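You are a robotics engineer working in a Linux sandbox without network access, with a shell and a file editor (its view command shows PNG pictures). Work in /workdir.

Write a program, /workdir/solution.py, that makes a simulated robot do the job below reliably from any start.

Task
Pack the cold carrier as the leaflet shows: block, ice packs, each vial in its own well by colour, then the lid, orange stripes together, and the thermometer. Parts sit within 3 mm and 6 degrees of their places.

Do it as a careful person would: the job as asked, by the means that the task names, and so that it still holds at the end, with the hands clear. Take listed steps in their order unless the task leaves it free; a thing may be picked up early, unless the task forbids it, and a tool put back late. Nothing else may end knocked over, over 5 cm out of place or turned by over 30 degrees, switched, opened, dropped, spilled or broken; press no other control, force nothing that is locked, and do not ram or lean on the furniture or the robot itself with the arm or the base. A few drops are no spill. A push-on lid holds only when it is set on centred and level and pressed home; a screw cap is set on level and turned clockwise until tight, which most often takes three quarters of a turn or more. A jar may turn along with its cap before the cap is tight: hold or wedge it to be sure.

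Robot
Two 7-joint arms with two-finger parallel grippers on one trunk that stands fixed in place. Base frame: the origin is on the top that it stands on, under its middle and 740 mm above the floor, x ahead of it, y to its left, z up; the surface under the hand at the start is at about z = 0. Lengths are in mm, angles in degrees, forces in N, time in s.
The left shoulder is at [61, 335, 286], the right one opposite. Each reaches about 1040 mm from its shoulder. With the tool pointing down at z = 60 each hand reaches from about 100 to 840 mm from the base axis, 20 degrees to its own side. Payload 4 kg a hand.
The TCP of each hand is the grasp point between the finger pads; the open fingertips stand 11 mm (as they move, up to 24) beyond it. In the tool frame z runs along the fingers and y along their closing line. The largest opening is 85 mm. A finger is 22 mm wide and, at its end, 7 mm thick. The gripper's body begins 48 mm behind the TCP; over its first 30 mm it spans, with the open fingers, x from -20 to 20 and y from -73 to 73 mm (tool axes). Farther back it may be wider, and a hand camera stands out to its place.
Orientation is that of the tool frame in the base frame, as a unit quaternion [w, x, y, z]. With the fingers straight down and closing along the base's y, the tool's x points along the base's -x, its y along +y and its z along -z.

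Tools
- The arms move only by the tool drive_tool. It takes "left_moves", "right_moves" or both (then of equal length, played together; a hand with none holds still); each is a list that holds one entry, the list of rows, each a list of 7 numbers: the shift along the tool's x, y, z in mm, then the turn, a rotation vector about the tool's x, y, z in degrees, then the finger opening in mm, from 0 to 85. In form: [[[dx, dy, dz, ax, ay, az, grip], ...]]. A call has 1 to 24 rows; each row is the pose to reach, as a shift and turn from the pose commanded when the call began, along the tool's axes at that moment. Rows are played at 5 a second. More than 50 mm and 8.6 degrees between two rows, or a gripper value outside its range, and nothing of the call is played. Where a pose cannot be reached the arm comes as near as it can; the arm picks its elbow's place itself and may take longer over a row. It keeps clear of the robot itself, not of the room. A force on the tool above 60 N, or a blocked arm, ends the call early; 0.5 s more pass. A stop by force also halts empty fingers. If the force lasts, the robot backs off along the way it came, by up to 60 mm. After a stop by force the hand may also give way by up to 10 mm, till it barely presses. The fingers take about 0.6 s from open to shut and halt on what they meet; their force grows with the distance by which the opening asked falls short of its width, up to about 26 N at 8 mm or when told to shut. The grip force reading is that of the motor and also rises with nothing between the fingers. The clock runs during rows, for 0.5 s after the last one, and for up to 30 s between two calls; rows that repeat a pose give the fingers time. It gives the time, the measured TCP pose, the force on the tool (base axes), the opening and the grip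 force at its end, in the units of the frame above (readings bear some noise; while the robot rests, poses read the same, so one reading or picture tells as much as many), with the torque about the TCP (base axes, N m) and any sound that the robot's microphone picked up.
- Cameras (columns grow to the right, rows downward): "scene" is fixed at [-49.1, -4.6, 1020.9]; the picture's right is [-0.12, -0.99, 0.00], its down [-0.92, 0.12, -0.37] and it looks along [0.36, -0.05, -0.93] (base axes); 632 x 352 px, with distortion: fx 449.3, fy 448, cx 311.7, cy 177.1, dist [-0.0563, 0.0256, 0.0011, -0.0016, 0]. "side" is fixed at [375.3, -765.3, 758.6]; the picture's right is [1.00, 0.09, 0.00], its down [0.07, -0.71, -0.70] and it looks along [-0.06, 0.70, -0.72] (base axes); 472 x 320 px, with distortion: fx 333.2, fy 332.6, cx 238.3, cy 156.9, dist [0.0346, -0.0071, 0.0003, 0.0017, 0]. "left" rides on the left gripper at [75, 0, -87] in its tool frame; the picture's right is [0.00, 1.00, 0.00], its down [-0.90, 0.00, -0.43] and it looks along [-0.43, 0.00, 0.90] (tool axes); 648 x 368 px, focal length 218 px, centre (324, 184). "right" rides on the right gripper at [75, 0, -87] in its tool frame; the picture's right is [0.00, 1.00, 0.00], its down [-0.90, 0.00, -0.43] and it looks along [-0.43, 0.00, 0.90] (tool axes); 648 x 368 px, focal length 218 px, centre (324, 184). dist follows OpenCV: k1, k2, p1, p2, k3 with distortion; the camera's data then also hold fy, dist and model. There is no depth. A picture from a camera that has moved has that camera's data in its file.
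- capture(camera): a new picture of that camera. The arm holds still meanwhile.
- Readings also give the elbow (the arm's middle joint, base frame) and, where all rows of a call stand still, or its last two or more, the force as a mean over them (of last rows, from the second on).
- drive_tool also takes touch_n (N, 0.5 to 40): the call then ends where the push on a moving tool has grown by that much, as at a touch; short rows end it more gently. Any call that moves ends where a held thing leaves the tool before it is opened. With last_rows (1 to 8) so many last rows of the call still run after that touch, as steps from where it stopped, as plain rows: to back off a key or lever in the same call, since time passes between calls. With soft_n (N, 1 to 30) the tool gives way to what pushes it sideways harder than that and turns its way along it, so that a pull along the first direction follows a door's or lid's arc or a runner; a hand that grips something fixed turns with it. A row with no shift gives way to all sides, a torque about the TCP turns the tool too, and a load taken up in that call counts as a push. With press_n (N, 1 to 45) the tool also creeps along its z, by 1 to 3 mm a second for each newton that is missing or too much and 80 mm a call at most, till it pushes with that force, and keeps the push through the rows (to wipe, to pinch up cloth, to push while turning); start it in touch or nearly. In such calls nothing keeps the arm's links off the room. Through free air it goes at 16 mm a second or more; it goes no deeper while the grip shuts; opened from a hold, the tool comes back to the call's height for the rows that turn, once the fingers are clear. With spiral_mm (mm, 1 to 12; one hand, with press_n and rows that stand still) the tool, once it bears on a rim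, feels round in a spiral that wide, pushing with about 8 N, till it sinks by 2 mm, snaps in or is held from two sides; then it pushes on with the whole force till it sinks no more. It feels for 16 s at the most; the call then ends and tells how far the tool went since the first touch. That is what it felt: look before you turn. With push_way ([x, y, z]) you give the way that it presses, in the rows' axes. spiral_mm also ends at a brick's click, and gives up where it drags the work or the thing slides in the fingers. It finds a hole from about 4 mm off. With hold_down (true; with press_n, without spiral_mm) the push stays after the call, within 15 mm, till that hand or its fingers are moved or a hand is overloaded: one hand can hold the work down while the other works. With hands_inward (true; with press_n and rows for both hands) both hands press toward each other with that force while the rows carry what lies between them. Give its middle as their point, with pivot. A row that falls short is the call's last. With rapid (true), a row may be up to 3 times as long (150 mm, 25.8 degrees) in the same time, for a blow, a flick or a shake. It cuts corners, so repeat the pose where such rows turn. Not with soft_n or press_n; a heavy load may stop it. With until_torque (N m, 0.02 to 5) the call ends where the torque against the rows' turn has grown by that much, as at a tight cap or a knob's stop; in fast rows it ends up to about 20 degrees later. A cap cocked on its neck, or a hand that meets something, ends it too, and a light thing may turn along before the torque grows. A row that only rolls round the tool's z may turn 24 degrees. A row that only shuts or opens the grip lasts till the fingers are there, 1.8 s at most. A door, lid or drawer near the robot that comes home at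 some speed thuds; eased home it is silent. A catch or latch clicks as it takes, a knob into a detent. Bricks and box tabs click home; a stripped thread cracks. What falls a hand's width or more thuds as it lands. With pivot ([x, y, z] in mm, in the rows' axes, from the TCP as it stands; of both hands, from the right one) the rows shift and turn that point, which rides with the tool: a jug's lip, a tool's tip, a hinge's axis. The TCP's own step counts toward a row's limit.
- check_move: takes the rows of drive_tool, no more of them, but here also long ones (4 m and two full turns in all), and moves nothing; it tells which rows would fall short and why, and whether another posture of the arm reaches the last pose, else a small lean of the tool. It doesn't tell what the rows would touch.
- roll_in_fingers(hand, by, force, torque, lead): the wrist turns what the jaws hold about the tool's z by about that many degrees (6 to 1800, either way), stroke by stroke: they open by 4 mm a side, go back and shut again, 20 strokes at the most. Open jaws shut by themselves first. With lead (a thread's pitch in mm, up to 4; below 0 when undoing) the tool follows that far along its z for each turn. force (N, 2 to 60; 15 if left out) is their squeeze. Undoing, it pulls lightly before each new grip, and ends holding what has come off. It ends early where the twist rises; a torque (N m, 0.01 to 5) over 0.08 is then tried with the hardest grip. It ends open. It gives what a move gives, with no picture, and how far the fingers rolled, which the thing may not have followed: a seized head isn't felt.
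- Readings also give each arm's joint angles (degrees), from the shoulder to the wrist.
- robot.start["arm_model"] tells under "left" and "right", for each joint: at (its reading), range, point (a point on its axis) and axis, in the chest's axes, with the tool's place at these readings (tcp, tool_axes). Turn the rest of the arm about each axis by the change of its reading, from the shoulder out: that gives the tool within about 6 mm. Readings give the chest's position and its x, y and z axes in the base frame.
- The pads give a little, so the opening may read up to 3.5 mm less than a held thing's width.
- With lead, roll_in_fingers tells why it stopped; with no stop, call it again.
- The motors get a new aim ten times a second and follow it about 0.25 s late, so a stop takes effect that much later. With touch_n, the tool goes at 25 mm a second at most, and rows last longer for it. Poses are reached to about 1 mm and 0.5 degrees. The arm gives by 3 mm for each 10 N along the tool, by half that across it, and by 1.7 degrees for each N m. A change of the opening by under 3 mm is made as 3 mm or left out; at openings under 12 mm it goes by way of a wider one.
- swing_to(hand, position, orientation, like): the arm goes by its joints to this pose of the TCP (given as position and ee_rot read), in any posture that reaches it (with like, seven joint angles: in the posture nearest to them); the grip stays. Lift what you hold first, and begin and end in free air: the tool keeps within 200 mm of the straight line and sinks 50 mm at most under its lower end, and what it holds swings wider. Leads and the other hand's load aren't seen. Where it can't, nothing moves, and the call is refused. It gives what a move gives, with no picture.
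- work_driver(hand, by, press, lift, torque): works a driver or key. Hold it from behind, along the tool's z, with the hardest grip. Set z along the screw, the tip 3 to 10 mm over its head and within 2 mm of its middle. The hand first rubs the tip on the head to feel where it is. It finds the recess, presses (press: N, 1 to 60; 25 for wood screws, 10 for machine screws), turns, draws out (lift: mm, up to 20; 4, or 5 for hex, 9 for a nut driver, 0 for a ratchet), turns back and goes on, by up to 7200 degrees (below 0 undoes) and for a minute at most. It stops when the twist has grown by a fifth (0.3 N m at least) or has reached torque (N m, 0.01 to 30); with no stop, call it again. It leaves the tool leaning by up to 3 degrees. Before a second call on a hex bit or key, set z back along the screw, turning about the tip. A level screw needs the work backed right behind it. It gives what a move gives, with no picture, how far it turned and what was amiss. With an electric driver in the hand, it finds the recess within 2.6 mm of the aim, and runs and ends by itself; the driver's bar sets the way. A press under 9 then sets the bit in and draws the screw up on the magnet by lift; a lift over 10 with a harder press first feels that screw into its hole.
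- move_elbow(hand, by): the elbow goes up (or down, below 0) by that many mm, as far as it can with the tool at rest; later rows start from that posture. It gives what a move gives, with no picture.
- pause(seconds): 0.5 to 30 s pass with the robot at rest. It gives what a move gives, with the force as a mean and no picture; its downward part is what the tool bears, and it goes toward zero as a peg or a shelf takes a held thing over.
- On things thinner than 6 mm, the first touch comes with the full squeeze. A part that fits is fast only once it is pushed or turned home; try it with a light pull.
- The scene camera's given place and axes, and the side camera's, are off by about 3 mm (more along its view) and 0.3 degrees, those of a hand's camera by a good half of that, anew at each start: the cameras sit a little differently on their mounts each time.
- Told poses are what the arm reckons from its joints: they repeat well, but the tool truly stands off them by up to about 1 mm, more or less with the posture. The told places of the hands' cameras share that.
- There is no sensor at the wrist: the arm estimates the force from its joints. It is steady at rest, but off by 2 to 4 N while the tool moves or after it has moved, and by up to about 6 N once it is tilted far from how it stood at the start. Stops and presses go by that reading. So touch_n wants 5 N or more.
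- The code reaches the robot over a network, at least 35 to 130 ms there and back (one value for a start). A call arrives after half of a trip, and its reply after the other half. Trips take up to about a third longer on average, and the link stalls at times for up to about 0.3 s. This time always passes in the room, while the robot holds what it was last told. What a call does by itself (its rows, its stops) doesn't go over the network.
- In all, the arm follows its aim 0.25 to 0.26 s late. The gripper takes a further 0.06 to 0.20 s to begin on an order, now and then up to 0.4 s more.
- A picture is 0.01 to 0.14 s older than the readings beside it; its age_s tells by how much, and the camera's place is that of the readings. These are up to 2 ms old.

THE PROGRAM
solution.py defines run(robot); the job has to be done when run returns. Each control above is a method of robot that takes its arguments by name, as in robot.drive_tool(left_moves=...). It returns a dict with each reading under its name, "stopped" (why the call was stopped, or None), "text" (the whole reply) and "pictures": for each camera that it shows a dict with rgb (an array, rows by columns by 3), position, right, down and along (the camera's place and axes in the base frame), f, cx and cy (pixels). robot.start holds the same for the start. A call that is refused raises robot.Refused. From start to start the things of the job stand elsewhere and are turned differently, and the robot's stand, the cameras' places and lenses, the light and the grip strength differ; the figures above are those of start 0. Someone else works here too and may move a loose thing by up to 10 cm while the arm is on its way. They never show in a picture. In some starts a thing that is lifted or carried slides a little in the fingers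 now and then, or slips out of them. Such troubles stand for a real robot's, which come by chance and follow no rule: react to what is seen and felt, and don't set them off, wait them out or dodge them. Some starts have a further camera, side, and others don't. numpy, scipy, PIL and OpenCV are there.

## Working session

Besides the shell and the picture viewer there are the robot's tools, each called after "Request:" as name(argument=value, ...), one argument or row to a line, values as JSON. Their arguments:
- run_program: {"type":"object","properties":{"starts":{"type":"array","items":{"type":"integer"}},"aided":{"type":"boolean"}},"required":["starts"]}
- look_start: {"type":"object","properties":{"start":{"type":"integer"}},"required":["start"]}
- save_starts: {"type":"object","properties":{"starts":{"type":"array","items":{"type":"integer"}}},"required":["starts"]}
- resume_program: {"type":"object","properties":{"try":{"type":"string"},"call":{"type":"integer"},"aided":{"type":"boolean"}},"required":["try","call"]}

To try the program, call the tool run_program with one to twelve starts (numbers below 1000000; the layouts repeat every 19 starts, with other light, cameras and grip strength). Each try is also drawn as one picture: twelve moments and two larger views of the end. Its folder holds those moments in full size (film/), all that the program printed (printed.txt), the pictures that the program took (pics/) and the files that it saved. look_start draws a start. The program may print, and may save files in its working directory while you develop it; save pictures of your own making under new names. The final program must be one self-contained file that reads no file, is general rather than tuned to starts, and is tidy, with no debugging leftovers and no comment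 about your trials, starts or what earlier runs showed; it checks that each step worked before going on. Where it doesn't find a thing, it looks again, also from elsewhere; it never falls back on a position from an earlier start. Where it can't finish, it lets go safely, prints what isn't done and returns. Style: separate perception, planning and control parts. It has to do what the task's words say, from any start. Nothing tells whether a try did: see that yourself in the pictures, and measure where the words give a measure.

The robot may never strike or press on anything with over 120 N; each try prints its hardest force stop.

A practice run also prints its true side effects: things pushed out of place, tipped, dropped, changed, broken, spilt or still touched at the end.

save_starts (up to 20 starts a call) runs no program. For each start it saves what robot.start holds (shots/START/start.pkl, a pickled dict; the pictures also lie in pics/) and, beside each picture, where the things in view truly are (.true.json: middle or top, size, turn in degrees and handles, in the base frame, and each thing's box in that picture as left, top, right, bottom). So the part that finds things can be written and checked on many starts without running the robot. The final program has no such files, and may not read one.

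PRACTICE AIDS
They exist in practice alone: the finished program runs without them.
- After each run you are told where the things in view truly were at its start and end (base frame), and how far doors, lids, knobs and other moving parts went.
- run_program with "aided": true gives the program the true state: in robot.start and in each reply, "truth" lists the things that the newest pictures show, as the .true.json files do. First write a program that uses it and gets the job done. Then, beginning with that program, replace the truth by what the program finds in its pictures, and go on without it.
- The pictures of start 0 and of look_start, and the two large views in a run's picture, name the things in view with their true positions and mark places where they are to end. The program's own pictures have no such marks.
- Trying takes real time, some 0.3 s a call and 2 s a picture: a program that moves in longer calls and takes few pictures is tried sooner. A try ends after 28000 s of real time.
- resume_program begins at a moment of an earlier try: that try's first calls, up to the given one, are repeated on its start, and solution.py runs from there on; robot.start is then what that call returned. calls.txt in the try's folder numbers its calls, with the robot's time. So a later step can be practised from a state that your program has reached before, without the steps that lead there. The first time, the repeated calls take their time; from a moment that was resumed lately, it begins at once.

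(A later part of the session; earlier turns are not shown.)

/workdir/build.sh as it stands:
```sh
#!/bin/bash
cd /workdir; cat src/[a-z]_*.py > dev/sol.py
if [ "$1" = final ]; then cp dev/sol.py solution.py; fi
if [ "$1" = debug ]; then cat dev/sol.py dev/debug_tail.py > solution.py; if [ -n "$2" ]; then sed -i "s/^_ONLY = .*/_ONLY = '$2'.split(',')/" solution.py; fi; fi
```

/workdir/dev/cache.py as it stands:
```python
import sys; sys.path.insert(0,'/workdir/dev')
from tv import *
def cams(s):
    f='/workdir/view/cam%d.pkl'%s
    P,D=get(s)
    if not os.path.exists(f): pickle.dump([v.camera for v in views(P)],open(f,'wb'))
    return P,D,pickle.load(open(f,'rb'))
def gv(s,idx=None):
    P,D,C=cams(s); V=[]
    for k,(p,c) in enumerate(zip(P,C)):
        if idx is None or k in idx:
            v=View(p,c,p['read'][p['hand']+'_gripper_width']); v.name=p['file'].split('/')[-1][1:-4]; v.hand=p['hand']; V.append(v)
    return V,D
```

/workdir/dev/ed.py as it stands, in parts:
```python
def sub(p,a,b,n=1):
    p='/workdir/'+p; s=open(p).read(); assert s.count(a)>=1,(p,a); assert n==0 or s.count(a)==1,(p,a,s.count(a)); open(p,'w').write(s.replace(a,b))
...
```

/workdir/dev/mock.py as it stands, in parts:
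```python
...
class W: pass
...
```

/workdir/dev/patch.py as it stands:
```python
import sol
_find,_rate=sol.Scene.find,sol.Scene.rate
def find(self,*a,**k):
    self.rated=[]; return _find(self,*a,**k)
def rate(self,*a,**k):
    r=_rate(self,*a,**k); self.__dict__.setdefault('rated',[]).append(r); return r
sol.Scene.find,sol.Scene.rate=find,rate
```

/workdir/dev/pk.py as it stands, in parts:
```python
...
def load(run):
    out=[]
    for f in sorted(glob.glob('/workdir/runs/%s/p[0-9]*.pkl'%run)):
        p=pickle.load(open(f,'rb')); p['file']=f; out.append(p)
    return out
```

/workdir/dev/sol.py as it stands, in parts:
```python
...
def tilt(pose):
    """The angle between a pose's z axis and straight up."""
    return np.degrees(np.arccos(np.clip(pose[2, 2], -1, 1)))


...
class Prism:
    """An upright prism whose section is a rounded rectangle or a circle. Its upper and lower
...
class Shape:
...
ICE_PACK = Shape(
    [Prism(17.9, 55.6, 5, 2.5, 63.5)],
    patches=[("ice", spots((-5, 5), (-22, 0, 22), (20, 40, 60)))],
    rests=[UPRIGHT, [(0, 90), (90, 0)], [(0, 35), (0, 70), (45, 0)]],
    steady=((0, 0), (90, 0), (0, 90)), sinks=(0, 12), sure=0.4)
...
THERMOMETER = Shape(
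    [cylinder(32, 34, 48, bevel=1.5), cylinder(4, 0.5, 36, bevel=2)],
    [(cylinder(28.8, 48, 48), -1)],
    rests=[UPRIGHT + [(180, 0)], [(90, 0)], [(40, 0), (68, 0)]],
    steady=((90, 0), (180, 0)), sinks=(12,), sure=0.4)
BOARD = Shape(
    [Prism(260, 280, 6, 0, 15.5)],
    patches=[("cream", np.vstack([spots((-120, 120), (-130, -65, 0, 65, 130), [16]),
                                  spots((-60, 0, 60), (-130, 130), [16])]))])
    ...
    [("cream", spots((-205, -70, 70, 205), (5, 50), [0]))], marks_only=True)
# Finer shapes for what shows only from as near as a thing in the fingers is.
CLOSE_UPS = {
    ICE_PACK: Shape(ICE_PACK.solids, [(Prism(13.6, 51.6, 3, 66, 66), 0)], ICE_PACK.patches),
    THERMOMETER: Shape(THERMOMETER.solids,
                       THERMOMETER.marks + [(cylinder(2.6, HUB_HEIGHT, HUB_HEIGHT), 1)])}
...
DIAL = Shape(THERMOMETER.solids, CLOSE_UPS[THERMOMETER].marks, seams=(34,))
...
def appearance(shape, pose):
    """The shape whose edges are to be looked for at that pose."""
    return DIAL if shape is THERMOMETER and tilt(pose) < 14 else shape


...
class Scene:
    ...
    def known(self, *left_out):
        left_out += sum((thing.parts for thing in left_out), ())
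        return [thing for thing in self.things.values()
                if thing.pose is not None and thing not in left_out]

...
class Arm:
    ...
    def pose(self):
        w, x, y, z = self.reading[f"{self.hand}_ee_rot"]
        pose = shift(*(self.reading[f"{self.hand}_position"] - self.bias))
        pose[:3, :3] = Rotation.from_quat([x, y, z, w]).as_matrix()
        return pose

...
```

```bash
cd /workdir/dev; cat ic.py; echo ------; cat ed.py; echo -----; cat mock.py; echo ----; cat lg.sh; echo ---; cat debug_tail.py
```

```text
from rp import *
import collections
var=sys.argv[1]
if var!='old':
    b=float(var); ICE_PACK.solids[0]=Prism(17.9,55.6,5,0,66,bevel=b); ICE_PACK.__post_init__(); sol.CLOSE_UPS[ICE_PACK].__post_init__()
    if len(sys.argv)>2: del sol.CLOSE_UPS[ICE_PACK]
st=collections.defaultdict(list)
for d in sorted(glob.glob('/workdir/runs/02[4567]*')+glob.glob('/workdir/runs/018*')):
    if not os.path.exists(d+'/rec.pkl'): continue
    run,rec=R(os.path.basename(d))
    for k,r in enumerate(rec):
        tr=[t for t in r['truth'] if t['name']=='ice pack']
        if 'ice' not in r['name'] or len(r['views'])>5 or not tr: continue
        r,V,S=get(run,k)
        if r['kind']=='load':
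            p=measure_load(Thing(r['name'],ICE_PACK,r['pose']),V,r['opening'],-r['tool'][2,:3])
            if p is None: print(run,k,'none'); continue
            sc=judge(sol.CLOSE_UPS.get(ICE_PACK,ICE_PACK),p,V[-1:],[],held=True)[0]; p=r['tool']@p; key='load%d'%(r['opening']>30)
        else:
            th=S.things[r['name']]; ok=S.find(th,V,r['area'],r['hints']); sc,p=max(S.rated,key=lambda q:q[0]); key='lying' if 45<tilt(p)<135 else 'seat' if p[2,3]>12 else 'up'
            if not ok: continue
        m=carry(p,np.array([0,0,33.])); t=min(tr,key=lambda t:norm(m-t['centre'])); e=m-t['centre']
        st[key].append([norm(e[:2]),e[2],abs(min(tilt(p),180-tilt(p))-min(t['tilt'],180-t['tilt'])),sc])
for c,e in sorted(st.items()): e=np.array(e); print(sys.argv[1:],c,len(e),'xy %.2f max %.1f  z mean %.1f sd %.1f  tilt %.1f max %.1f  score %.2f min %.2f'%(np.sqrt((e[:,0]**2).mean()),e[:,0].max(),e[:,1].mean(),e[:,1].std(),np.sqrt((e[:,2]**2).mean()),e[:,2].max(),e[:,3].mean(),e[:,3].min()))
------
def sub(p,a,b,n=1):
    p='/workdir/'+p; s=open(p).read(); assert s.count(a)>=1,(p,a); assert n==0 or s.count(a)==1,(p,a,s.count(a)); open(p,'w').write(s.replace(a,b))
def between(p,a,b,new):
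    p='/workdir/'+p; s=open(p).read(); i=s.index(a); j=s.index(b,i+1) if b else len(s); open(p,'w').write(s[:i]+new+s[j:])
A,B,C,D,E,F,G=['src/'+n+'.py' for n in('a_geometry','b_things','c_perception','d_scene','e_planning','f_control','g_job')]
-----
"""Kinematic dry run of the real Packer with perfect perception. mock.py [-v] [-d SEED..] starts"""
import sys; sys.path.insert(0,'/workdir/dev')
import pickle, time, sol
from sol import *
from p1 import load_scene, desc
VERB=False
class W: pass
class FakeView:
    def __init__(s,camera): s.camera=camera; s.eye=camera[:3,3]
    def from_tool(s,t): return s
    def past(s,l): return s
    def sees(s,p):
        c=carry(inv(s.camera),p); return c[2]>20 and abs(c[0]/c[2])<1.4 and -0.8<c[1]/c[2]<0.6 and c[2]<520
def say(*a):
    if VERB: print('   ',*a)
def note(*a): W.notes.append(' '.join(map(str,a))); say('NOTE',*a)
def rest_z(name,pose):
    T=W.true.things[name]; skin=carry(pose,T.shape.skin); keep=T.pose; T.pose=None
    g=W.true.ground(skin,T); T.pose=keep
    return (skin[:,2]-g).min()
class MockArm(Arm):
    def __init__(s,robot,hand):
        s.hand=hand; s.aim=s._pose=tool_pose((440,np.sign(SHOULDERS[hand][1])*330,310),0 if False else 100); s.order=85; s._w=85; s.load=s.grasp=None; s.lens=np.eye(4); s.reading={'stopped':None}; s.held=None
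    pose=property(lambda s:s._pose); width=property(lambda s:s._w)
    def can_follow(s,path): return can_pass(s.hand,[s.aim]+path)
    def swing(s,pose): s.aim=s._pose=pose; W.swings+=1
    def _drive(s,poses,**o):
        W.calls+=1; W.rows+=len(poses); assert len(poses)<=24,len(poses)
        for a,b in zip([s.aim]+poses,poses):
            d,an=apart(a,b); assert d<50 and an<8.6,(d,an)
        if not can_pass(s.hand,[s.aim]+poses): note('unreachable',desc(poses[-1]))
        s.reading={'stopped':None}; end=poses[-1]
        if s.held and 'touch_n' in o:
            n,rel=s.held; p=end@rel; seat=W.true.seat(n); T=W.true.things[n]
            m=carry(p,T.shape.middle); ms=carry(seat,T.shape.middle)
            gap=m[2]-ms[2] if norm((m-ms)[:2])<3 else rest_z(n,p)
            if gap<0: end=raised(end,-gap); s.reading={'stopped':'touch'}; poses=[q for q in poses if q[2,3]>end[2,3]]+[end]
        obs=[t for t in W.true.known() if not(s.held and t.name==s.held[0])]
        g=clearance(poses,max(s._w,10),obs+[STAND])[0]
        if g<-2.0: note('hand hits %.1f'%g,desc(end))
        s._pose=s.aim=end
        if s.held and s.order>0:
            n,rel=s.held; s.held=None; W.true.things[n].pose=end@rel
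        if not s.held:
            s._w=min(s.order,85)
            if s.order==0:
                for t in W.true.known():
                    if t.name in STEPS and norm(t.middle-end[:3,3])<70:
                        rel=inv(t.pose)@end
                        for gr in grasps_of(t.shape):
                            if t.shape.round:
                                k=lambda q:np.array([np.hypot(*q[:2,3]),q[2,3],20*q[2,2],20*q[2,1],20*q[2,0]]); ok=norm(k(rel)-k(gr.pose))<1.5
                            else: ok=max(apart(rel,gr.pose))<4
                            if ok and not s.held: s.held=(t.name,inv(rel)); s._w=gr.width
                if s.held: W.true.things[s.held[0]].pose=None; W.since=0; W.last=end[:3,3]
        elif W.drop(s): s.held=None; s._w=0
        if s.load and abs(s.width-s.grasp.width)>5: raise Mishap('the %s has slipped'%s.load.name)
        return not s.reading['stopped']
    def take_picture(s): W.pics+=1; return None,s._pose@CAMERA_MOUNT,s._pose
    def look(s): W.pics+=1; return FakeView(s._pose@CAMERA_MOUNT),s._pose
def find(self,thing,views,area,hints=()):
    T=W.true.things.get(thing.name,W.true.things['base'])
    if T.pose is None or not any(v.sees(T.middle) for v in views): return False
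    m=T.middle
    if not(area and area[0]<=m[0]<=area[1] and area[2]<=m[1]<=area[3]) and not any(norm(carry(h,T.shape.middle)-m)<5 for h in hints): return False
    thing.pose=T.pose.copy(); thing.doubtful=False; thing.turn_known=thing.shape is THERMOMETER and tilt(T.pose)<60; return True
Scene.find=find; Scene.review=lambda *a:None; Scene.refine_block=lambda *a:None
sol.measure_load=lambda load,*a:load.pose; sol.read_dial=lambda *a:None; sol.Arm=MockArm
def survey(self):
    for h in SURVEY:
        a=self.use(h); self.straighten(a)
        for p in SURVEY[h]: self.move(a,tool_pose((*p,300)))
    for n,t in W.true.things.items(): s=self.scene.things[n]; s.pose=t.pose.copy(); s.shape=t.shape; s.turn_known=False
    self.scene.holes=list(W.true.holes)
Packer.first_survey=survey
_pick=Packer.pick
def pick(self,arm,thing,tr):
    if tr.cost>60: W.odd.append('%s %s c%d %s>%s'%(thing.name,arm.hand[0],tr.cost,desc(tr.pick),desc(tr.place)))
    say('pick',thing.name,arm.hand,'c%d'%tr.cost,desc(tr.pick),desc(tr.place)); _pick(self,arm,thing,tr)
Packer.pick=pick
def random_pose(name,near,rng,reach,tilts=None):
    T=W.true.things[name]; keep=T.pose; T.pose=None
    for _ in range(300):
        xy=near[:2]+rng.uniform(-reach,reach,2)
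        if norm(xy-near[:2])>reach or xy[0]<90: continue
        if tilts is None: p=shift(*(xy-near[:2]),0)@keep
        else: p=shift(*xy,0)@turn(z=rng.uniform(0,360))@stances(T.shape,[tilts[rng.integers(len(tilts))]],50)[0]
        p=raised(p,-rest_z(name,p)); skin=carry(p,T.shape.skin); g=W.true.ground(skin,T)
        if np.ptp(g)>0 or g.max()>20: continue
        gap=min(min(so.distance(carry(inv(o.pose),skin)).min() for so in o.shape.solids if so is not BOARD.solids[0]) for o in W.true.known()+[STAND] if o.shape is not BOARD)
        if gap>2: T.pose=keep; return p
    T.pose=keep; return None
FALL={BLOCK:[(0,0),(0,0),(90,0),(180,0)],ICE_PACK:[(0,90),(0,90),(90,0)],LID:[(0,0)],THERMOMETER:[(90,0),(180,0)]}
def trial(s,seed):
    W.true=load_scene(s); W.notes=[]; W.odd=[]; W.calls=W.rows=W.pics=W.swings=0; W.since=0
    rng=np.random.default_rng(seed*100+s); victims=list(rng.choice(list(STEPS),2,replace=False)) if seed else []
    def drop(a):
        W.since+=1; n=a.held[0]
        if n in victims and W.since>=1 and a._pose[2,3]>120:
            T=W.true.things[n]; p=random_pose(n,a._pose[:3,3]*[1,1,0]+(a._pose[:3,3]-W.last)*-(1 if rng.uniform()<.7 else rng.uniform(0,1)),rng,80,FALL.get(T.shape,[(90,0)]))
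            if p is not None:
                victims.remove(n); T.pose=p; W.odd.append('DROP %s at %s t%d'%(n,T.middle.round(),tilt(p))); say(W.odd[-1]); return True
        W.last=a._pose[:3,3]
    W.drop=drop; W.last=np.zeros(3)
    P=Packer(None); out=[]; sol.print=lambda *a:(out.append(a[0]),say(a[0])); t=time.time()
    try: P.pack(); res='ok'
    except (Mishap,Unfinished) as e: res='**FAIL %s'%e
    P.leave()
    if res=='ok' and not all(W.true.is_seated(n) for n in STEPS): res='**NOT SEATED'
    print(s,s%19,'seed',seed,res,'calls',W.calls,'rows',W.rows,'pics',W.pics,'swings',W.swings-2,'%.0fs'%(time.time()-t))
    for l in ([o for o in W.odd if 'DROP' in o][-1:]+W.odd[-2:] if res!='ok' else [])+[o for o in out if 'slipped' not in o][:2]+W.notes[:1]: print('      ',l)
    sys.stdout.flush()
if __name__=='__main__':
    a=sys.argv[1:]; VERB='-v' in a; a=[x for x in a if x!='-v']
    for seed in eval(a[0]):
        for s in eval(a[1]): trial(s,seed)
----
#!/bin/bash
# compact log: drop plain moves
f=$(ls -d /workdir/runs/$1* | head -1)/log.txt
grep -v '^  #[0-9]* [0-9]*s [lr] n[0-9]* ([^)]*) g[0-9]* w[0-9.]* F\[[^]]*\] j\[[^]]*\] *$' $f | grep -v "touch_n': 9} *$" | sed 's/ j\[[^]]*\]//' | cut -c1-${2:-200}
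---


# ---------------------------------------------------------------- debugging (not in the final file)
import pickle as _pk, time as _time, traceback as _tb
_G = dict(n=0, t=0.0, truth=[], rec=[], log=None, cap=None, cpu=0.0)
_ONLY = []
_CLS = {"packed carrier": "cold carrier base", "base": "cold carrier base", "block": "cold block", "lid": "cold carrier lid", "thermometer": "dial thermometer"}


def _log(*a):
    print(*a, file=_G["log"], flush=True)


def _d(T):
    return '(%.1f,%.1f,%.1f l%.0f y%.0f)' % (*T[:3, 3], np.degrees(np.arccos(np.clip(-T[2, 2], -1, 1))), heading(-T[:, 0]))


def _vs_truth(name, shape, pose):
    m = carry(pose, (BASE if shape is PACKED else shape).middle)
    s = '[%.1f,%.1f,%.1f t%.1f y%.1f]' % (*m, tilt(pose), heading(pose[:, 0]))
    cls = _CLS.get(name, "frozen vial" if "vial" in name else "ice pack" if "ice" in name else None)
    c = [t for t in _G["truth"] if t["name"] == cls and "centre" in t]
    if c:
        t = min(c, key=lambda t: norm(m - t["centre"]))
        e = m - t["centre"]
        s += ' err(%.1f,%.1f,%.1f) true t%s y%s' % (*e, t.get("tilt"), t.get("yaw"))
    return s


class _Spy:
    def __init__(self, robot):
        self.robot, self.start, self.Refused = robot, robot.start, robot.Refused

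    def __getattr__(self, name):
        f = getattr(self.robot, name)

        def call(**k):
            _G["n"] += 1
            try:
                r = f(**k)
            except self.Refused as e:
                _log('  #%d %s REFUSED %s' % (_G["n"], name, str(e)[:200]))
                raise
            if r.get("truth") is not None:
                _G["truth"] = r["truth"]
            if name == "capture":
                _G["cap"] = (_G["n"], k["camera"])
            elif name == "check_move":
                if "fall short" in r["text"]:
                    _log('  #%d check: %s' % (_G["n"], r["text"][:260].replace("\n", " ")))
            else:
                h = k.get("hand") or ("left" if "left_moves" in k else "right")
                rows = k.get(h + "_moves", [[[0] * 7]])[0]
                w, x, y, z = r[h + "_ee_rot"]
                T = shift(*r[h + "_position"]); T[:3, :3] = Rotation.from_quat([x, y, z, w]).as_matrix()
                opts = {a: b for a, b in k.items() if "moves" not in a and a != "push_way"}
                known = ("time_s", "stopped", "text", "pictures", "truth", "chest", "left joints", "right joints")
                extra = {a: b for a, b in r.items() if not a.startswith(("left_", "right_") + known)}
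                _G["t"] = r["time_s"]
                _log('  #%d %.0fs %s%s n%d %s g%.0f w%.1f F%s j%s %s%s%s' % (
                    _G["n"], r["time_s"], h[0], '' if name == 'drive_tool' else ' ' + name, len(rows), _d(T), rows[-1][6], r[h + "_gripper_width"],
                    np.round(r[h + "_ft_force"]).astype(int).tolist(), np.round(r[h + "_joint angles"]).astype(int).tolist(),
                    opts or '', ' STOP ' + str(r["stopped"]).replace('the force on the tool changed by as much as was asked','touch').split('; the commanded')[0].replace('stopped in ','')[:160] if r["stopped"] else '', ' ' + str(extra)[:300] if extra else ''))
            return r
        return call


def _wrap(cls, name, after=None, before=None):
    f = getattr(cls, name)

    def g(*a, **k):
        memo = before(*a, **k) if before else None
        r = f(*a, **k)
        if after:
            after(r, memo, *a, **k)
        return r
    setattr(cls, name, g)


def _desc(views):
    return [dict(cap=v.cap, camera=v.camera, opening=v.opening_, distance=v.distance, load=getattr(v, "load_", None)) for v in views]


def _state(scene):
    return {n: (None if t.pose is None else t.pose.copy(), t.shape is VIAL_BOARD, t.turn_known, t.doubtful, list(t.refuted)) for n, t in scene.things.items()}


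def _view_init(r, memo, self, picture, camera, opening):
    self.cap, self.opening_ = picture.get("cap"), opening


def _past(r, memo, self, load):
    r.load_ = (load.name, load.pose)


def _pic(r, memo, self):
    r[0]["cap"] = _G["cap"]


def _find_before(self, thing, views, area, hints=()):
    _G["rec"].append(dict(kind="find", n=_G["n"], name=thing.name, state=_state(self), views=_desc(views), area=area, hints=list(hints), truth=_G["truth"]))
    _G["rated"] = []
    return _time.process_time()


def _rate(r, memo, self, thing, guess, views, bare):
    _G.setdefault("rated", []).append(r)


def _find(r, memo, self, thing, views, area, hints=()):
    R = sorted(_G["rated"], key=lambda p: -p[0])
    best = R[0]
    other = max([s for s, p in R if norm(carry(p, thing.shape.middle) - carry(best[1], thing.shape.middle)) > 5] or [0])
    hint = _G["rated"][0][0] if hints else 0
    _log('find[%d] %s %s %.2f/%.2f hint %.2f %s %s%s %.1fs' % (
        len(_G["rec"]) - 1, thing.name, 'ok' if r else 'NOT FOUND', best[0], other, hint, _vs_truth(thing.name, thing.shape, thing.pose if r else best[1]),
        'DOUBT ' if r and thing.doubtful else '', 'needle %.1f' % self.needle_error() if r and thing.turn_known else '', _time.process_time() - memo))


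def _block(r, memo, self, views):
    _log('block', _vs_truth("block", BLOCK, self.things["block"].pose), 'vs seat %.2f %.2f' % apart(self.things["block"].pose, self.seat("block")))


_measure_load = measure_load


def measure_load(load, views, opening, down):
    _G["rec"].append(dict(kind="load", n=_G["n"], name=load.name, pose=load.pose, views=_desc(views), opening=opening, truth=_G["truth"], tool=_G["tool"]))
    t = _time.process_time()
    pose = _measure_load(load, views, opening, down)
    sc = [(0 if p is None else judge(CLOSE_UPS.get(load.shape, load.shape), p, views[-1:], [], held=True)[0],) for p in (load.pose, pose)]
    if pose is None:
        _log('load[%d] NOT SEEN %.2f %.2f' % (len(_G["rec"]) - 1, sc[0][0], sc[1][0]))
    else:
        _log('load[%d] kept %.2f slid %.2f foot moved %s turn %s %s %.1fs' % (len(_G["rec"]) - 1, sc[0][0], sc[1][0], np.round(pose[:3, 3] - load.pose[:3, 3], 1),
             np.round(rotation_vector(pose @ inv(load.pose)), 1), _vs_truth(load.name, load.shape, _G["tool"] @ pose), _time.process_time() - t))
    return pose


def _look(r, memo, self):
    _G["tool"] = r[1]


def _say(label):
    def before(self, *a, **k):
        _log('== %s %s' % (label, ' '.join(x.name if isinstance(x, Thing) else x.hand if isinstance(x, Arm) else
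             'c%.0f pick%s place%s o%d/%d' % (x.cost, _d(x.pick), _d(x.place), x.opening, x.release) if isinstance(x, Transfer) else '' for x in a)))
    return before


def _lined(r, memo, self, *a):
    _log('   place', _d(r.place))


def _mishap_init(self, *a):
    Exception.__init__(self, *a)
    _log('!! MISHAP', *a)


_run = run


def run(robot):
    _G["log"] = open("log.txt", "w")
    _G["truth"] = robot.start.get("truth") or []
    _wrap(View, "__init__", _view_init); _wrap(View, "past", _past); _wrap(Arm, "take_picture", _pic); _wrap(Arm, "look", _look)
    _wrap(Scene, "find", _find, _find_before); _wrap(Scene, "rate", _rate); _wrap(Scene, "refine_block", _block)
    for n in ("carry_out", "pick", "insert", "set_down", "let_go", "verify", "recover", "seek", "inspect", "leave"):
        _wrap(Packer, n, None, _say(n))
    _wrap(Packer, "line_up", _lined)
    Mishap.__init__ = _mishap_init
    if _ONLY:
        _undone = Packer.undone
        Packer.undone = lambda self: [n for n in _undone(self) if n in _ONLY]
    try:
        _run(_Spy(robot))
    except BaseException:
        _log(_tb.format_exc())
        print(_tb.format_exc()[-600:])
    finally:
        _pk.dump(_G["rec"], open("rec.pkl", "wb"))
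        print("calls", _G["n"], "time", _G["t"], "cpu %.0f" % _time.process_time())
```

```bash
cd /workdir; cp -r src bak/src_$(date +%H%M); cd dev; export OMP_NUM_THREADS=1 OPENBLAS_NUM_THREADS=1
cat > e1.py <<'EOF'
from ed import *
sub(B,'''# Finer shapes for what shows only from as near as a thing in the fingers is.
CLOSE_UPS = {
    ICE_PACK: Shape(ICE_PACK.solids, [(Prism(13.6, 51.6, 3, 66, 66), 0)], ICE_PACK.patches),
''','''# Finer shapes for what shows only from as near as a thing in the fingers is, or from the side.
CLOSE_UPS = {
    ICE_PACK: Shape([Prism(17.9, 55.6, 5, 0, 66, bevel=2.3)], patches=ICE_PACK.patches),
''')
sub(D,'''    return DIAL if shape is THERMOMETER and tilt(pose) < 14 else shape
''','''    if shape is ICE_PACK and 45 < tilt(pose) < 135:
        return CLOSE_UPS[shape]
    return DIAL if shape is THERMOMETER and tilt(pose) < 14 else shape
''')
EOF
(time python ic.py old) 2>&1 | grep -v '^$' | grep -v 'user\|sys'; python e1.py && ../build.sh && (time python ic.py old) 2>&1 | grep -v '^$'| grep -v 'user\|sys'
```

```text
['old'] load0 59 xy 1.13 max 2.4  z mean 0.1 sd 0.8  tilt 0.6 max 2.3  score 0.49 min 0.37
['old'] load1 5 xy 2.91 max 3.7  z mean 0.1 sd 0.3  tilt 3.6 max 6.0  score 0.55 min 0.47
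['old'] lying 6 xy 2.48 max 3.5  z mean 1.7 sd 2.2  tilt 2.4 max 4.1  score 0.59 min 0.54
['old'] seat 62 xy 0.92 max 2.1  z mean 0.3 sd 1.8  tilt 0.6 max 1.8  score 0.67 min 0.35
['old'] up 63 xy 0.82 max 2.3  z mean -0.6 sd 0.5  tilt 1.2 max 4.8  score 0.61 min 0.44
real	1m23.976s
['old'] load0 59 xy 0.94 max 2.2  z mean -0.6 sd 0.7  tilt 0.7 max 2.8  score 0.55 min 0.39
['old'] load1 5 xy 0.70 max 1.0  z mean 0.2 sd 0.4  tilt 3.2 max 5.1  score 0.56 min 0.47
['old'] lying 6 xy 1.58 max 2.3  z mean -0.2 sd 1.1  tilt 0.5 max 1.3  score 0.69 min 0.53
['old'] seat 62 xy 0.92 max 2.1  z mean 0.3 sd 1.8  tilt 0.6 max 1.8  score 0.67 min 0.35
['old'] up 63 xy 0.82 max 2.3  z mean -0.6 sd 0.5  tilt 1.2 max 4.8  score 0.61 min 0.44
real	1m15.508s
```

```bash
cd /workdir/dev; export OMP_NUM_THREADS=1 OPENBLAS_NUM_THREADS=1
cat p1.py | head -40; grep -h "^== pick" ../runs/02[4567]*/log.txt | awk '{for(i=1;i<=NF;i++) if($i ~ /^c[0-9]+$/){c=substr($i,2); if(c+0>90) print}}' | cut -c1-150
```

```text
import sys; sys.path.insert(0,'/workdir/dev')
from s3 import *
class R: pass
def load_scene(s):
    f='/workdir/view/scene%d.pkl'%s
    S=Scene()
    for n,(p,vb) in pickle.load(open(f,'rb')).items():
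        S.things[n].pose=p
        if vb: S.things[n].shape=VIAL_BOARD; S.holes+=[carry(p,h.middle) for h,_ in VIAL_BOARD.marks]
        if 'ice' in n: S.holes+=list(carry(p,spots([0],(-20,20),[0])))
    return S
def desc(T): return '(%d,%d,%d l%d y%d)'%(*T[:3,3],np.degrees(np.arccos(np.clip(-T[2,2],-1,1))),heading(-T[:,0]))
if __name__=='__main__':
  for s in map(int,sys.argv[1:]):
    S=load_scene(s); P=Packer.__new__(Packer); P.scene=S; P.planner=Planner(S); P.arms={}
    for h in SHOULDERS: a=R(); a.aim=parking(h); P.arms[h]=a
    out=[]
    for n in STEPS:
        th=S.things[n]
        for k in range(3):
            t=time.time(); tr,direct=P.plan(th,P.arms)
            if tr is None: out.append('**%s NONE'%n); break
            pose=th.pose; th.pose=None; L=Thing(n,th.shape,inv(tr.grasp.pose))
            hov=P.planner.in_the_clear(tr.hand,raised(tr.place,STEPS[n].depth+25),tr.grasp.width,L)
            r=None if hov is None else next(P.planner.routes(tr.hand,tr.pick,hov,tr.grasp.width,L),None)
            th.pose=pose; h2=P.planner.in_the_clear(tr.hand,tr.pick@shift(z=-70),tr.opening)
            r2=None if h2 is None else next(P.planner.routes(tr.hand,P.arms[tr.hand].aim,h2,tr.opening),None)
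            th.pose=tr.place@inv(tr.grasp.pose)
            odd=tr.cost>45 or not r or not r2 or not direct or time.time()-t>2
            if odd: out.append('%s%s %s c%d %s>%s o%d/%d %s %.0fs'%('' if r and r2 else '**',n,tr.hand[0],tr.cost,desc(tr.pick),desc(tr.place),tr.opening,tr.release,r and (len(r),int(max(q[2,3] for q in r))),time.time()-t))
            if hov is not None: P.arms[tr.hand].aim=hov
            if direct: break
        th.pose=S.seat(n)
    print(s,s%19,'\n      '.join(out),flush=True)
== pick right thermometer c215 pick(578.4,-87.7,43.1 l15 y-87) place(387.7,-67.7,59.3 l0 y-135) o34/26
== pick right thermometer c156 pick(370.3,-60.7,45.6 l35 y-41) place(441.6,208.1,136.0 l55 y-52) o54/46
== pick left second ice pack c212 pick(320.2,206.6,43.2 l52 y79) place(233.0,20.0,65.0 l35 y180) o78/70
== pick right thermometer c284 pick(482.6,-319.3,26.1 l45 y89) place(500.0,-481.8,26.6 l45 y-90) o54/46
== pick right thermometer c134 pick(500.1,-445.1,29.4 l35 y90) place(217.8,14.7,136.2 l55 y-179) o54/46
== pick right thermometer c176 pick(540.8,-452.2,44.1 l0 y-97) place(487.7,-512.3,44.1 l0 y135) o34/26
== pick right thermometer c135 pick(475.9,-525.9,29.4 l35 y-136) place(336.2,-126.3,136.2 l55 y97) o54/46
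== pick right thermometer c275 pick(556.2,-437.1,26.1 l45 y17) place(381.3,138.7,41.5 l45 y-45) o54/46
== pick right thermometer c209 pick(639.2,-345.7,43.1 l15 y23) place(500.0,-462.6,44.1 l0 y180) o34/26
== pick right thermometer c133 pick(501.2,-444.6,30.4 l35 y87) place(465.3,-47.1,136.0 l55 y131) o54/46
== pick right thermometer c294 pick(599.3,-163.4,26.1 l45 y56) place(421.3,-81.3,41.6 l45 y-45) o54/46
== pick right thermometer c144 pick(399.2,-51.4,44.4 l35 y130) place(277.1,135.9,135.9 l55 y95) o54/46
== pick left white vial c170 pick(195.9,-102.9,27.1 l35 y-170) place(449.3,185.6,89.5 l55 y73) o35/27
== pick right thermometer c305 pick(387.9,-290.3,26.1 l45 y79) place(421.3,-81.3,42.0 l45 y-45) o54/46
== pick left thermometer c162 pick(393.8,-55.1,43.0 l45 y-44) place(479.0,237.4,138.6 l45 y88) o54/46
== pick right thermometer c277 pick(527.4,-509.6,26.1 l45 y13) place(381.3,138.7,41.5 l45 y-45) o54/46
== pick right thermometer c132 pick(355.1,165.9,44.2 l35 y135) place(389.9,-31.2,136.5 l55 y156) o54/46
== pick left first ice pack c203 pick(306.0,527.5,40.9 l50 y-100) place(460.7,64.9,78.6 l45 y-79) o78/70
== pick right first ice pack c194 pick(308.7,464.7,43.6 l37 y-95) place(460.9,64.0,76.0 l55 y101) o71/70
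== pick right first ice pack c175 pick(258.9,99.5,24.4 l35 y-179) place(460.0,65.6,76.1 l55 y101) o78/70
== pick left block c908 pick(445.0,-137.1,51.5 l45 y-149) place(237.6,-81.7,57.9 l45 y-135) o57/56
== pick right block c217 pick(232.5,-112.0,93.2 l45 y136) place(440.0,-215.3,53.7 l45 y90) o76/68
```

```bash
cd /workdir/dev; export OMP_NUM_THREADS=1 OPENBLAS_NUM_THREADS=1; cat s3.py; cat bk.py | head -30; ls ../view/scene*.pkl | wc -l
```

```text
import sys; sys.path.insert(0,'/workdir/dev')
from cache import *
import patch
def tkey(name,D,m):
    if 'board' in name: ks=['vb','ib']
    elif 'ice' in name: ks=['ice0','ice1']
    else: ks=[{'leaflet':'leaf','thermometer':'th'}.get(name,name.split()[0])]
    return min(ks,key=lambda q:norm(m[:2]-D[q]['centre'][:2]))
def err(th,pose,D):
    m=carry(pose,th.shape.middle)
    if th.shape is LEAFLET: m=carry(pose,np.array([0,0,0.]))+[97,0,0]
    k=tkey(th.name,D,m); return norm((m-D[k]['centre'])[:2 if th.shape.reach>150 else 3]),k
if __name__=='__main__':
  idx=eval(sys.argv[1])
  for s in map(int,sys.argv[2:]):
    V,D=gv(s,idx); S=Scene(); out=[]; t0=time.time()
    for th in S.missing():
        t=time.time(); ok=S.find(th,V,TABLE)
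        R=[(sc,err(th,p,D)[0]) for sc,p in S.rated]; tr=max([sc for sc,e in R if e<6] or [0]); fa=max([sc for sc,e in R if e>=12] or [0])
        if ok and th.shape is BOARD: S._tell_boards_apart(V)
        e,k=err(th,th.pose,D) if ok else (99,'')
        a=wrap(heading(th.pose[:,0])-D[k]['yaw']) if ok else 0
        bad=e>4 or (ok and k!='leaf' and abs(tilt(th.pose)-D[k]['tilt'])>8) or (k in('base','lid') and abs(a)>5)
        bz=''
        out.append(bz+'%s%s %.0f/%.0f%s(%.0fs)'%('**' if bad else '',k or th.name,tr*100,fa*100,' e%.0f t%.0f'%(e,tilt(th.pose)) if bad and ok else '',time.time()-t))
    vb=[t for t in S.known() if t.shape is VIAL_BOARD]
    print(s,'%.0fs'%(time.time()-t0),'VB',vb and (err(vb[0],vb[0].pose,D)[1],round(wrap(heading(vb[0].pose[:,0])-D['vb']['yaw']))),' '.join(out),flush=True)
    pickle.dump({n:(t.pose,t.shape is VIAL_BOARD) for n,t in S.things.items()},open('/workdir/view/scene%d.pkl'%s,'wb'))
from rp import *
for d in sorted(glob.glob('/workdir/runs/02[4567]*')+glob.glob('/workdir/runs/01[89]*'))[int(sys.argv[1])::2]:
    if not os.path.exists(d+'/rec.pkl'): continue
    run,rec=R(os.path.basename(d)); r,V,S=get(run,5); th=S.things['basket']
    t=[t for q in rec for t in q['truth'] if 'basket' in t['name']]
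    if not t: continue
    c=np.array(t[0]['centre']); P=spots((-60,0),(-40,0,40),[55])+c*[1,1,0]
    v=min(V,key=lambda v:norm(v.eye-c)); z=v.colours(v.chroma.real,P)+1j*v.colours(v.chroma.imag,P); z=np.median(z.real)+1j*np.median(z.imag)
    t0=time.time(); ok=S.find(th,V,TABLE); sc,p=max(S.rated,key=lambda q:q[0])
    print(run[9:],'hue %.0f'%(np.angle(z,deg=True)%360),ok,'%.2f'%sc,(p[:2,3]-c[:2]).round(),'%.0f'%heading(p[:,0]),'%.0fs'%(time.time()-t0),end=' | ',flush=True)
19
```

```bash
cd /workdir/dev; export OMP_NUM_THREADS=1 OPENBLAS_NUM_THREADS=1
cat > e1.py <<'EOF'
from ed import *
sub('dev/mock.py',"for n,t in W.true.things.items(): s=self.scene.things[n]; s.pose=t.pose.copy();","for n,t in W.true.things.items():\n        if t.pose is None: continue\n        s=self.scene.things[n]; s.pose=t.pose.copy();")
sub('dev/p1.py',"    return S\ndef desc","""    ib=[t for t in S.known() if t.shape is BOARD][0]
    return S\ndef desc""")
EOF
python e1.py; grep -h "basket" ../runs/02[567]*/printed.txt | head -3; python - <<'EOF'
import json,glob
for s in range(0,19):
    f=glob.glob('/workdir/shots/%d/pics/*scene*.true.json'%s)
    if not f: print(s,'none'); continue
    d=json.load(open(f[0])); d=d if isinstance(d,list) else d.get('things',d)
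    print(s,[(t['name'],t.get('centre'),t.get('yaw')) for t in d if 'basket' in t['name']])
EOF
```

```text
0 []
1 []
2 [('laundry basket', [427.0, 688.0, 43.0], 0.0)]
3 []
4 []
5 []
6 []
7 []
8 [('laundry basket', [427.0, 688.0, 43.0], 0.0)]
9 []
10 []
11 []
12 [('laundry basket', [427.0, 688.0, 43.0], 0.0)]
13 []
14 [('laundry basket', [327.0, 688.0, 43.0], 0.0)]
15 []
16 []
17 []
18 [('laundry basket', [427.0, 688.0, 43.0], 0.0)]
```

```bash
cd /workdir; ./build.sh debug; python -m py_compile solution.py && echo ok; cd dev;  export OMP_NUM_THREADS=1 OPENBLAS_NUM_THREADS=1; timeout 500 python mock.py "[0]" "range(59,78)" | cut -c1-150
```

```text
ok
59 2 seed 0 ok calls 224 rows 1524 pics 83 swings 0 26s
60 3 seed 0 ok calls 226 rows 1556 pics 83 swings 0 24s
61 4 seed 0 ok calls 202 rows 1356 pics 77 swings 0 6s
62 5 seed 0 ok calls 200 rows 1297 pics 77 swings 0 8s
63 6 seed 0 ok calls 200 rows 1277 pics 77 swings 0 7s
64 7 seed 0 ok calls 201 rows 1297 pics 77 swings 0 6s
65 8 seed 0 ok calls 198 rows 1276 pics 77 swings 0 6s
66 9 seed 0 ok calls 231 rows 1659 pics 82 swings 0 17s
67 10 seed 0 ok calls 225 rows 1533 pics 83 swings 0 17s
68 11 seed 0 ok calls 225 rows 1487 pics 83 swings 0 16s
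69 12 seed 0 ok calls 199 rows 1297 pics 77 swings 0 6s
70 13 seed 0 ok calls 206 rows 1352 pics 80 swings 0 6s
71 14 seed 0 ok calls 203 rows 1350 pics 77 swings 0 7s
72 15 seed 0 ok calls 200 rows 1278 pics 77 swings 0 6s
73 16 seed 0 ok calls 226 rows 1541 pics 83 swings 0 21s
74 17 seed 0 ok calls 202 rows 1323 pics 77 swings 0 6s
75 18 seed 0 ok calls 222 rows 1487 pics 83 swings 0 18s
76 0 seed 0 ok calls 200 rows 1308 pics 77 swings 0 6s
77 1 seed 0 ok calls 197 rows 1241 pics 77 swings 0 6s
```

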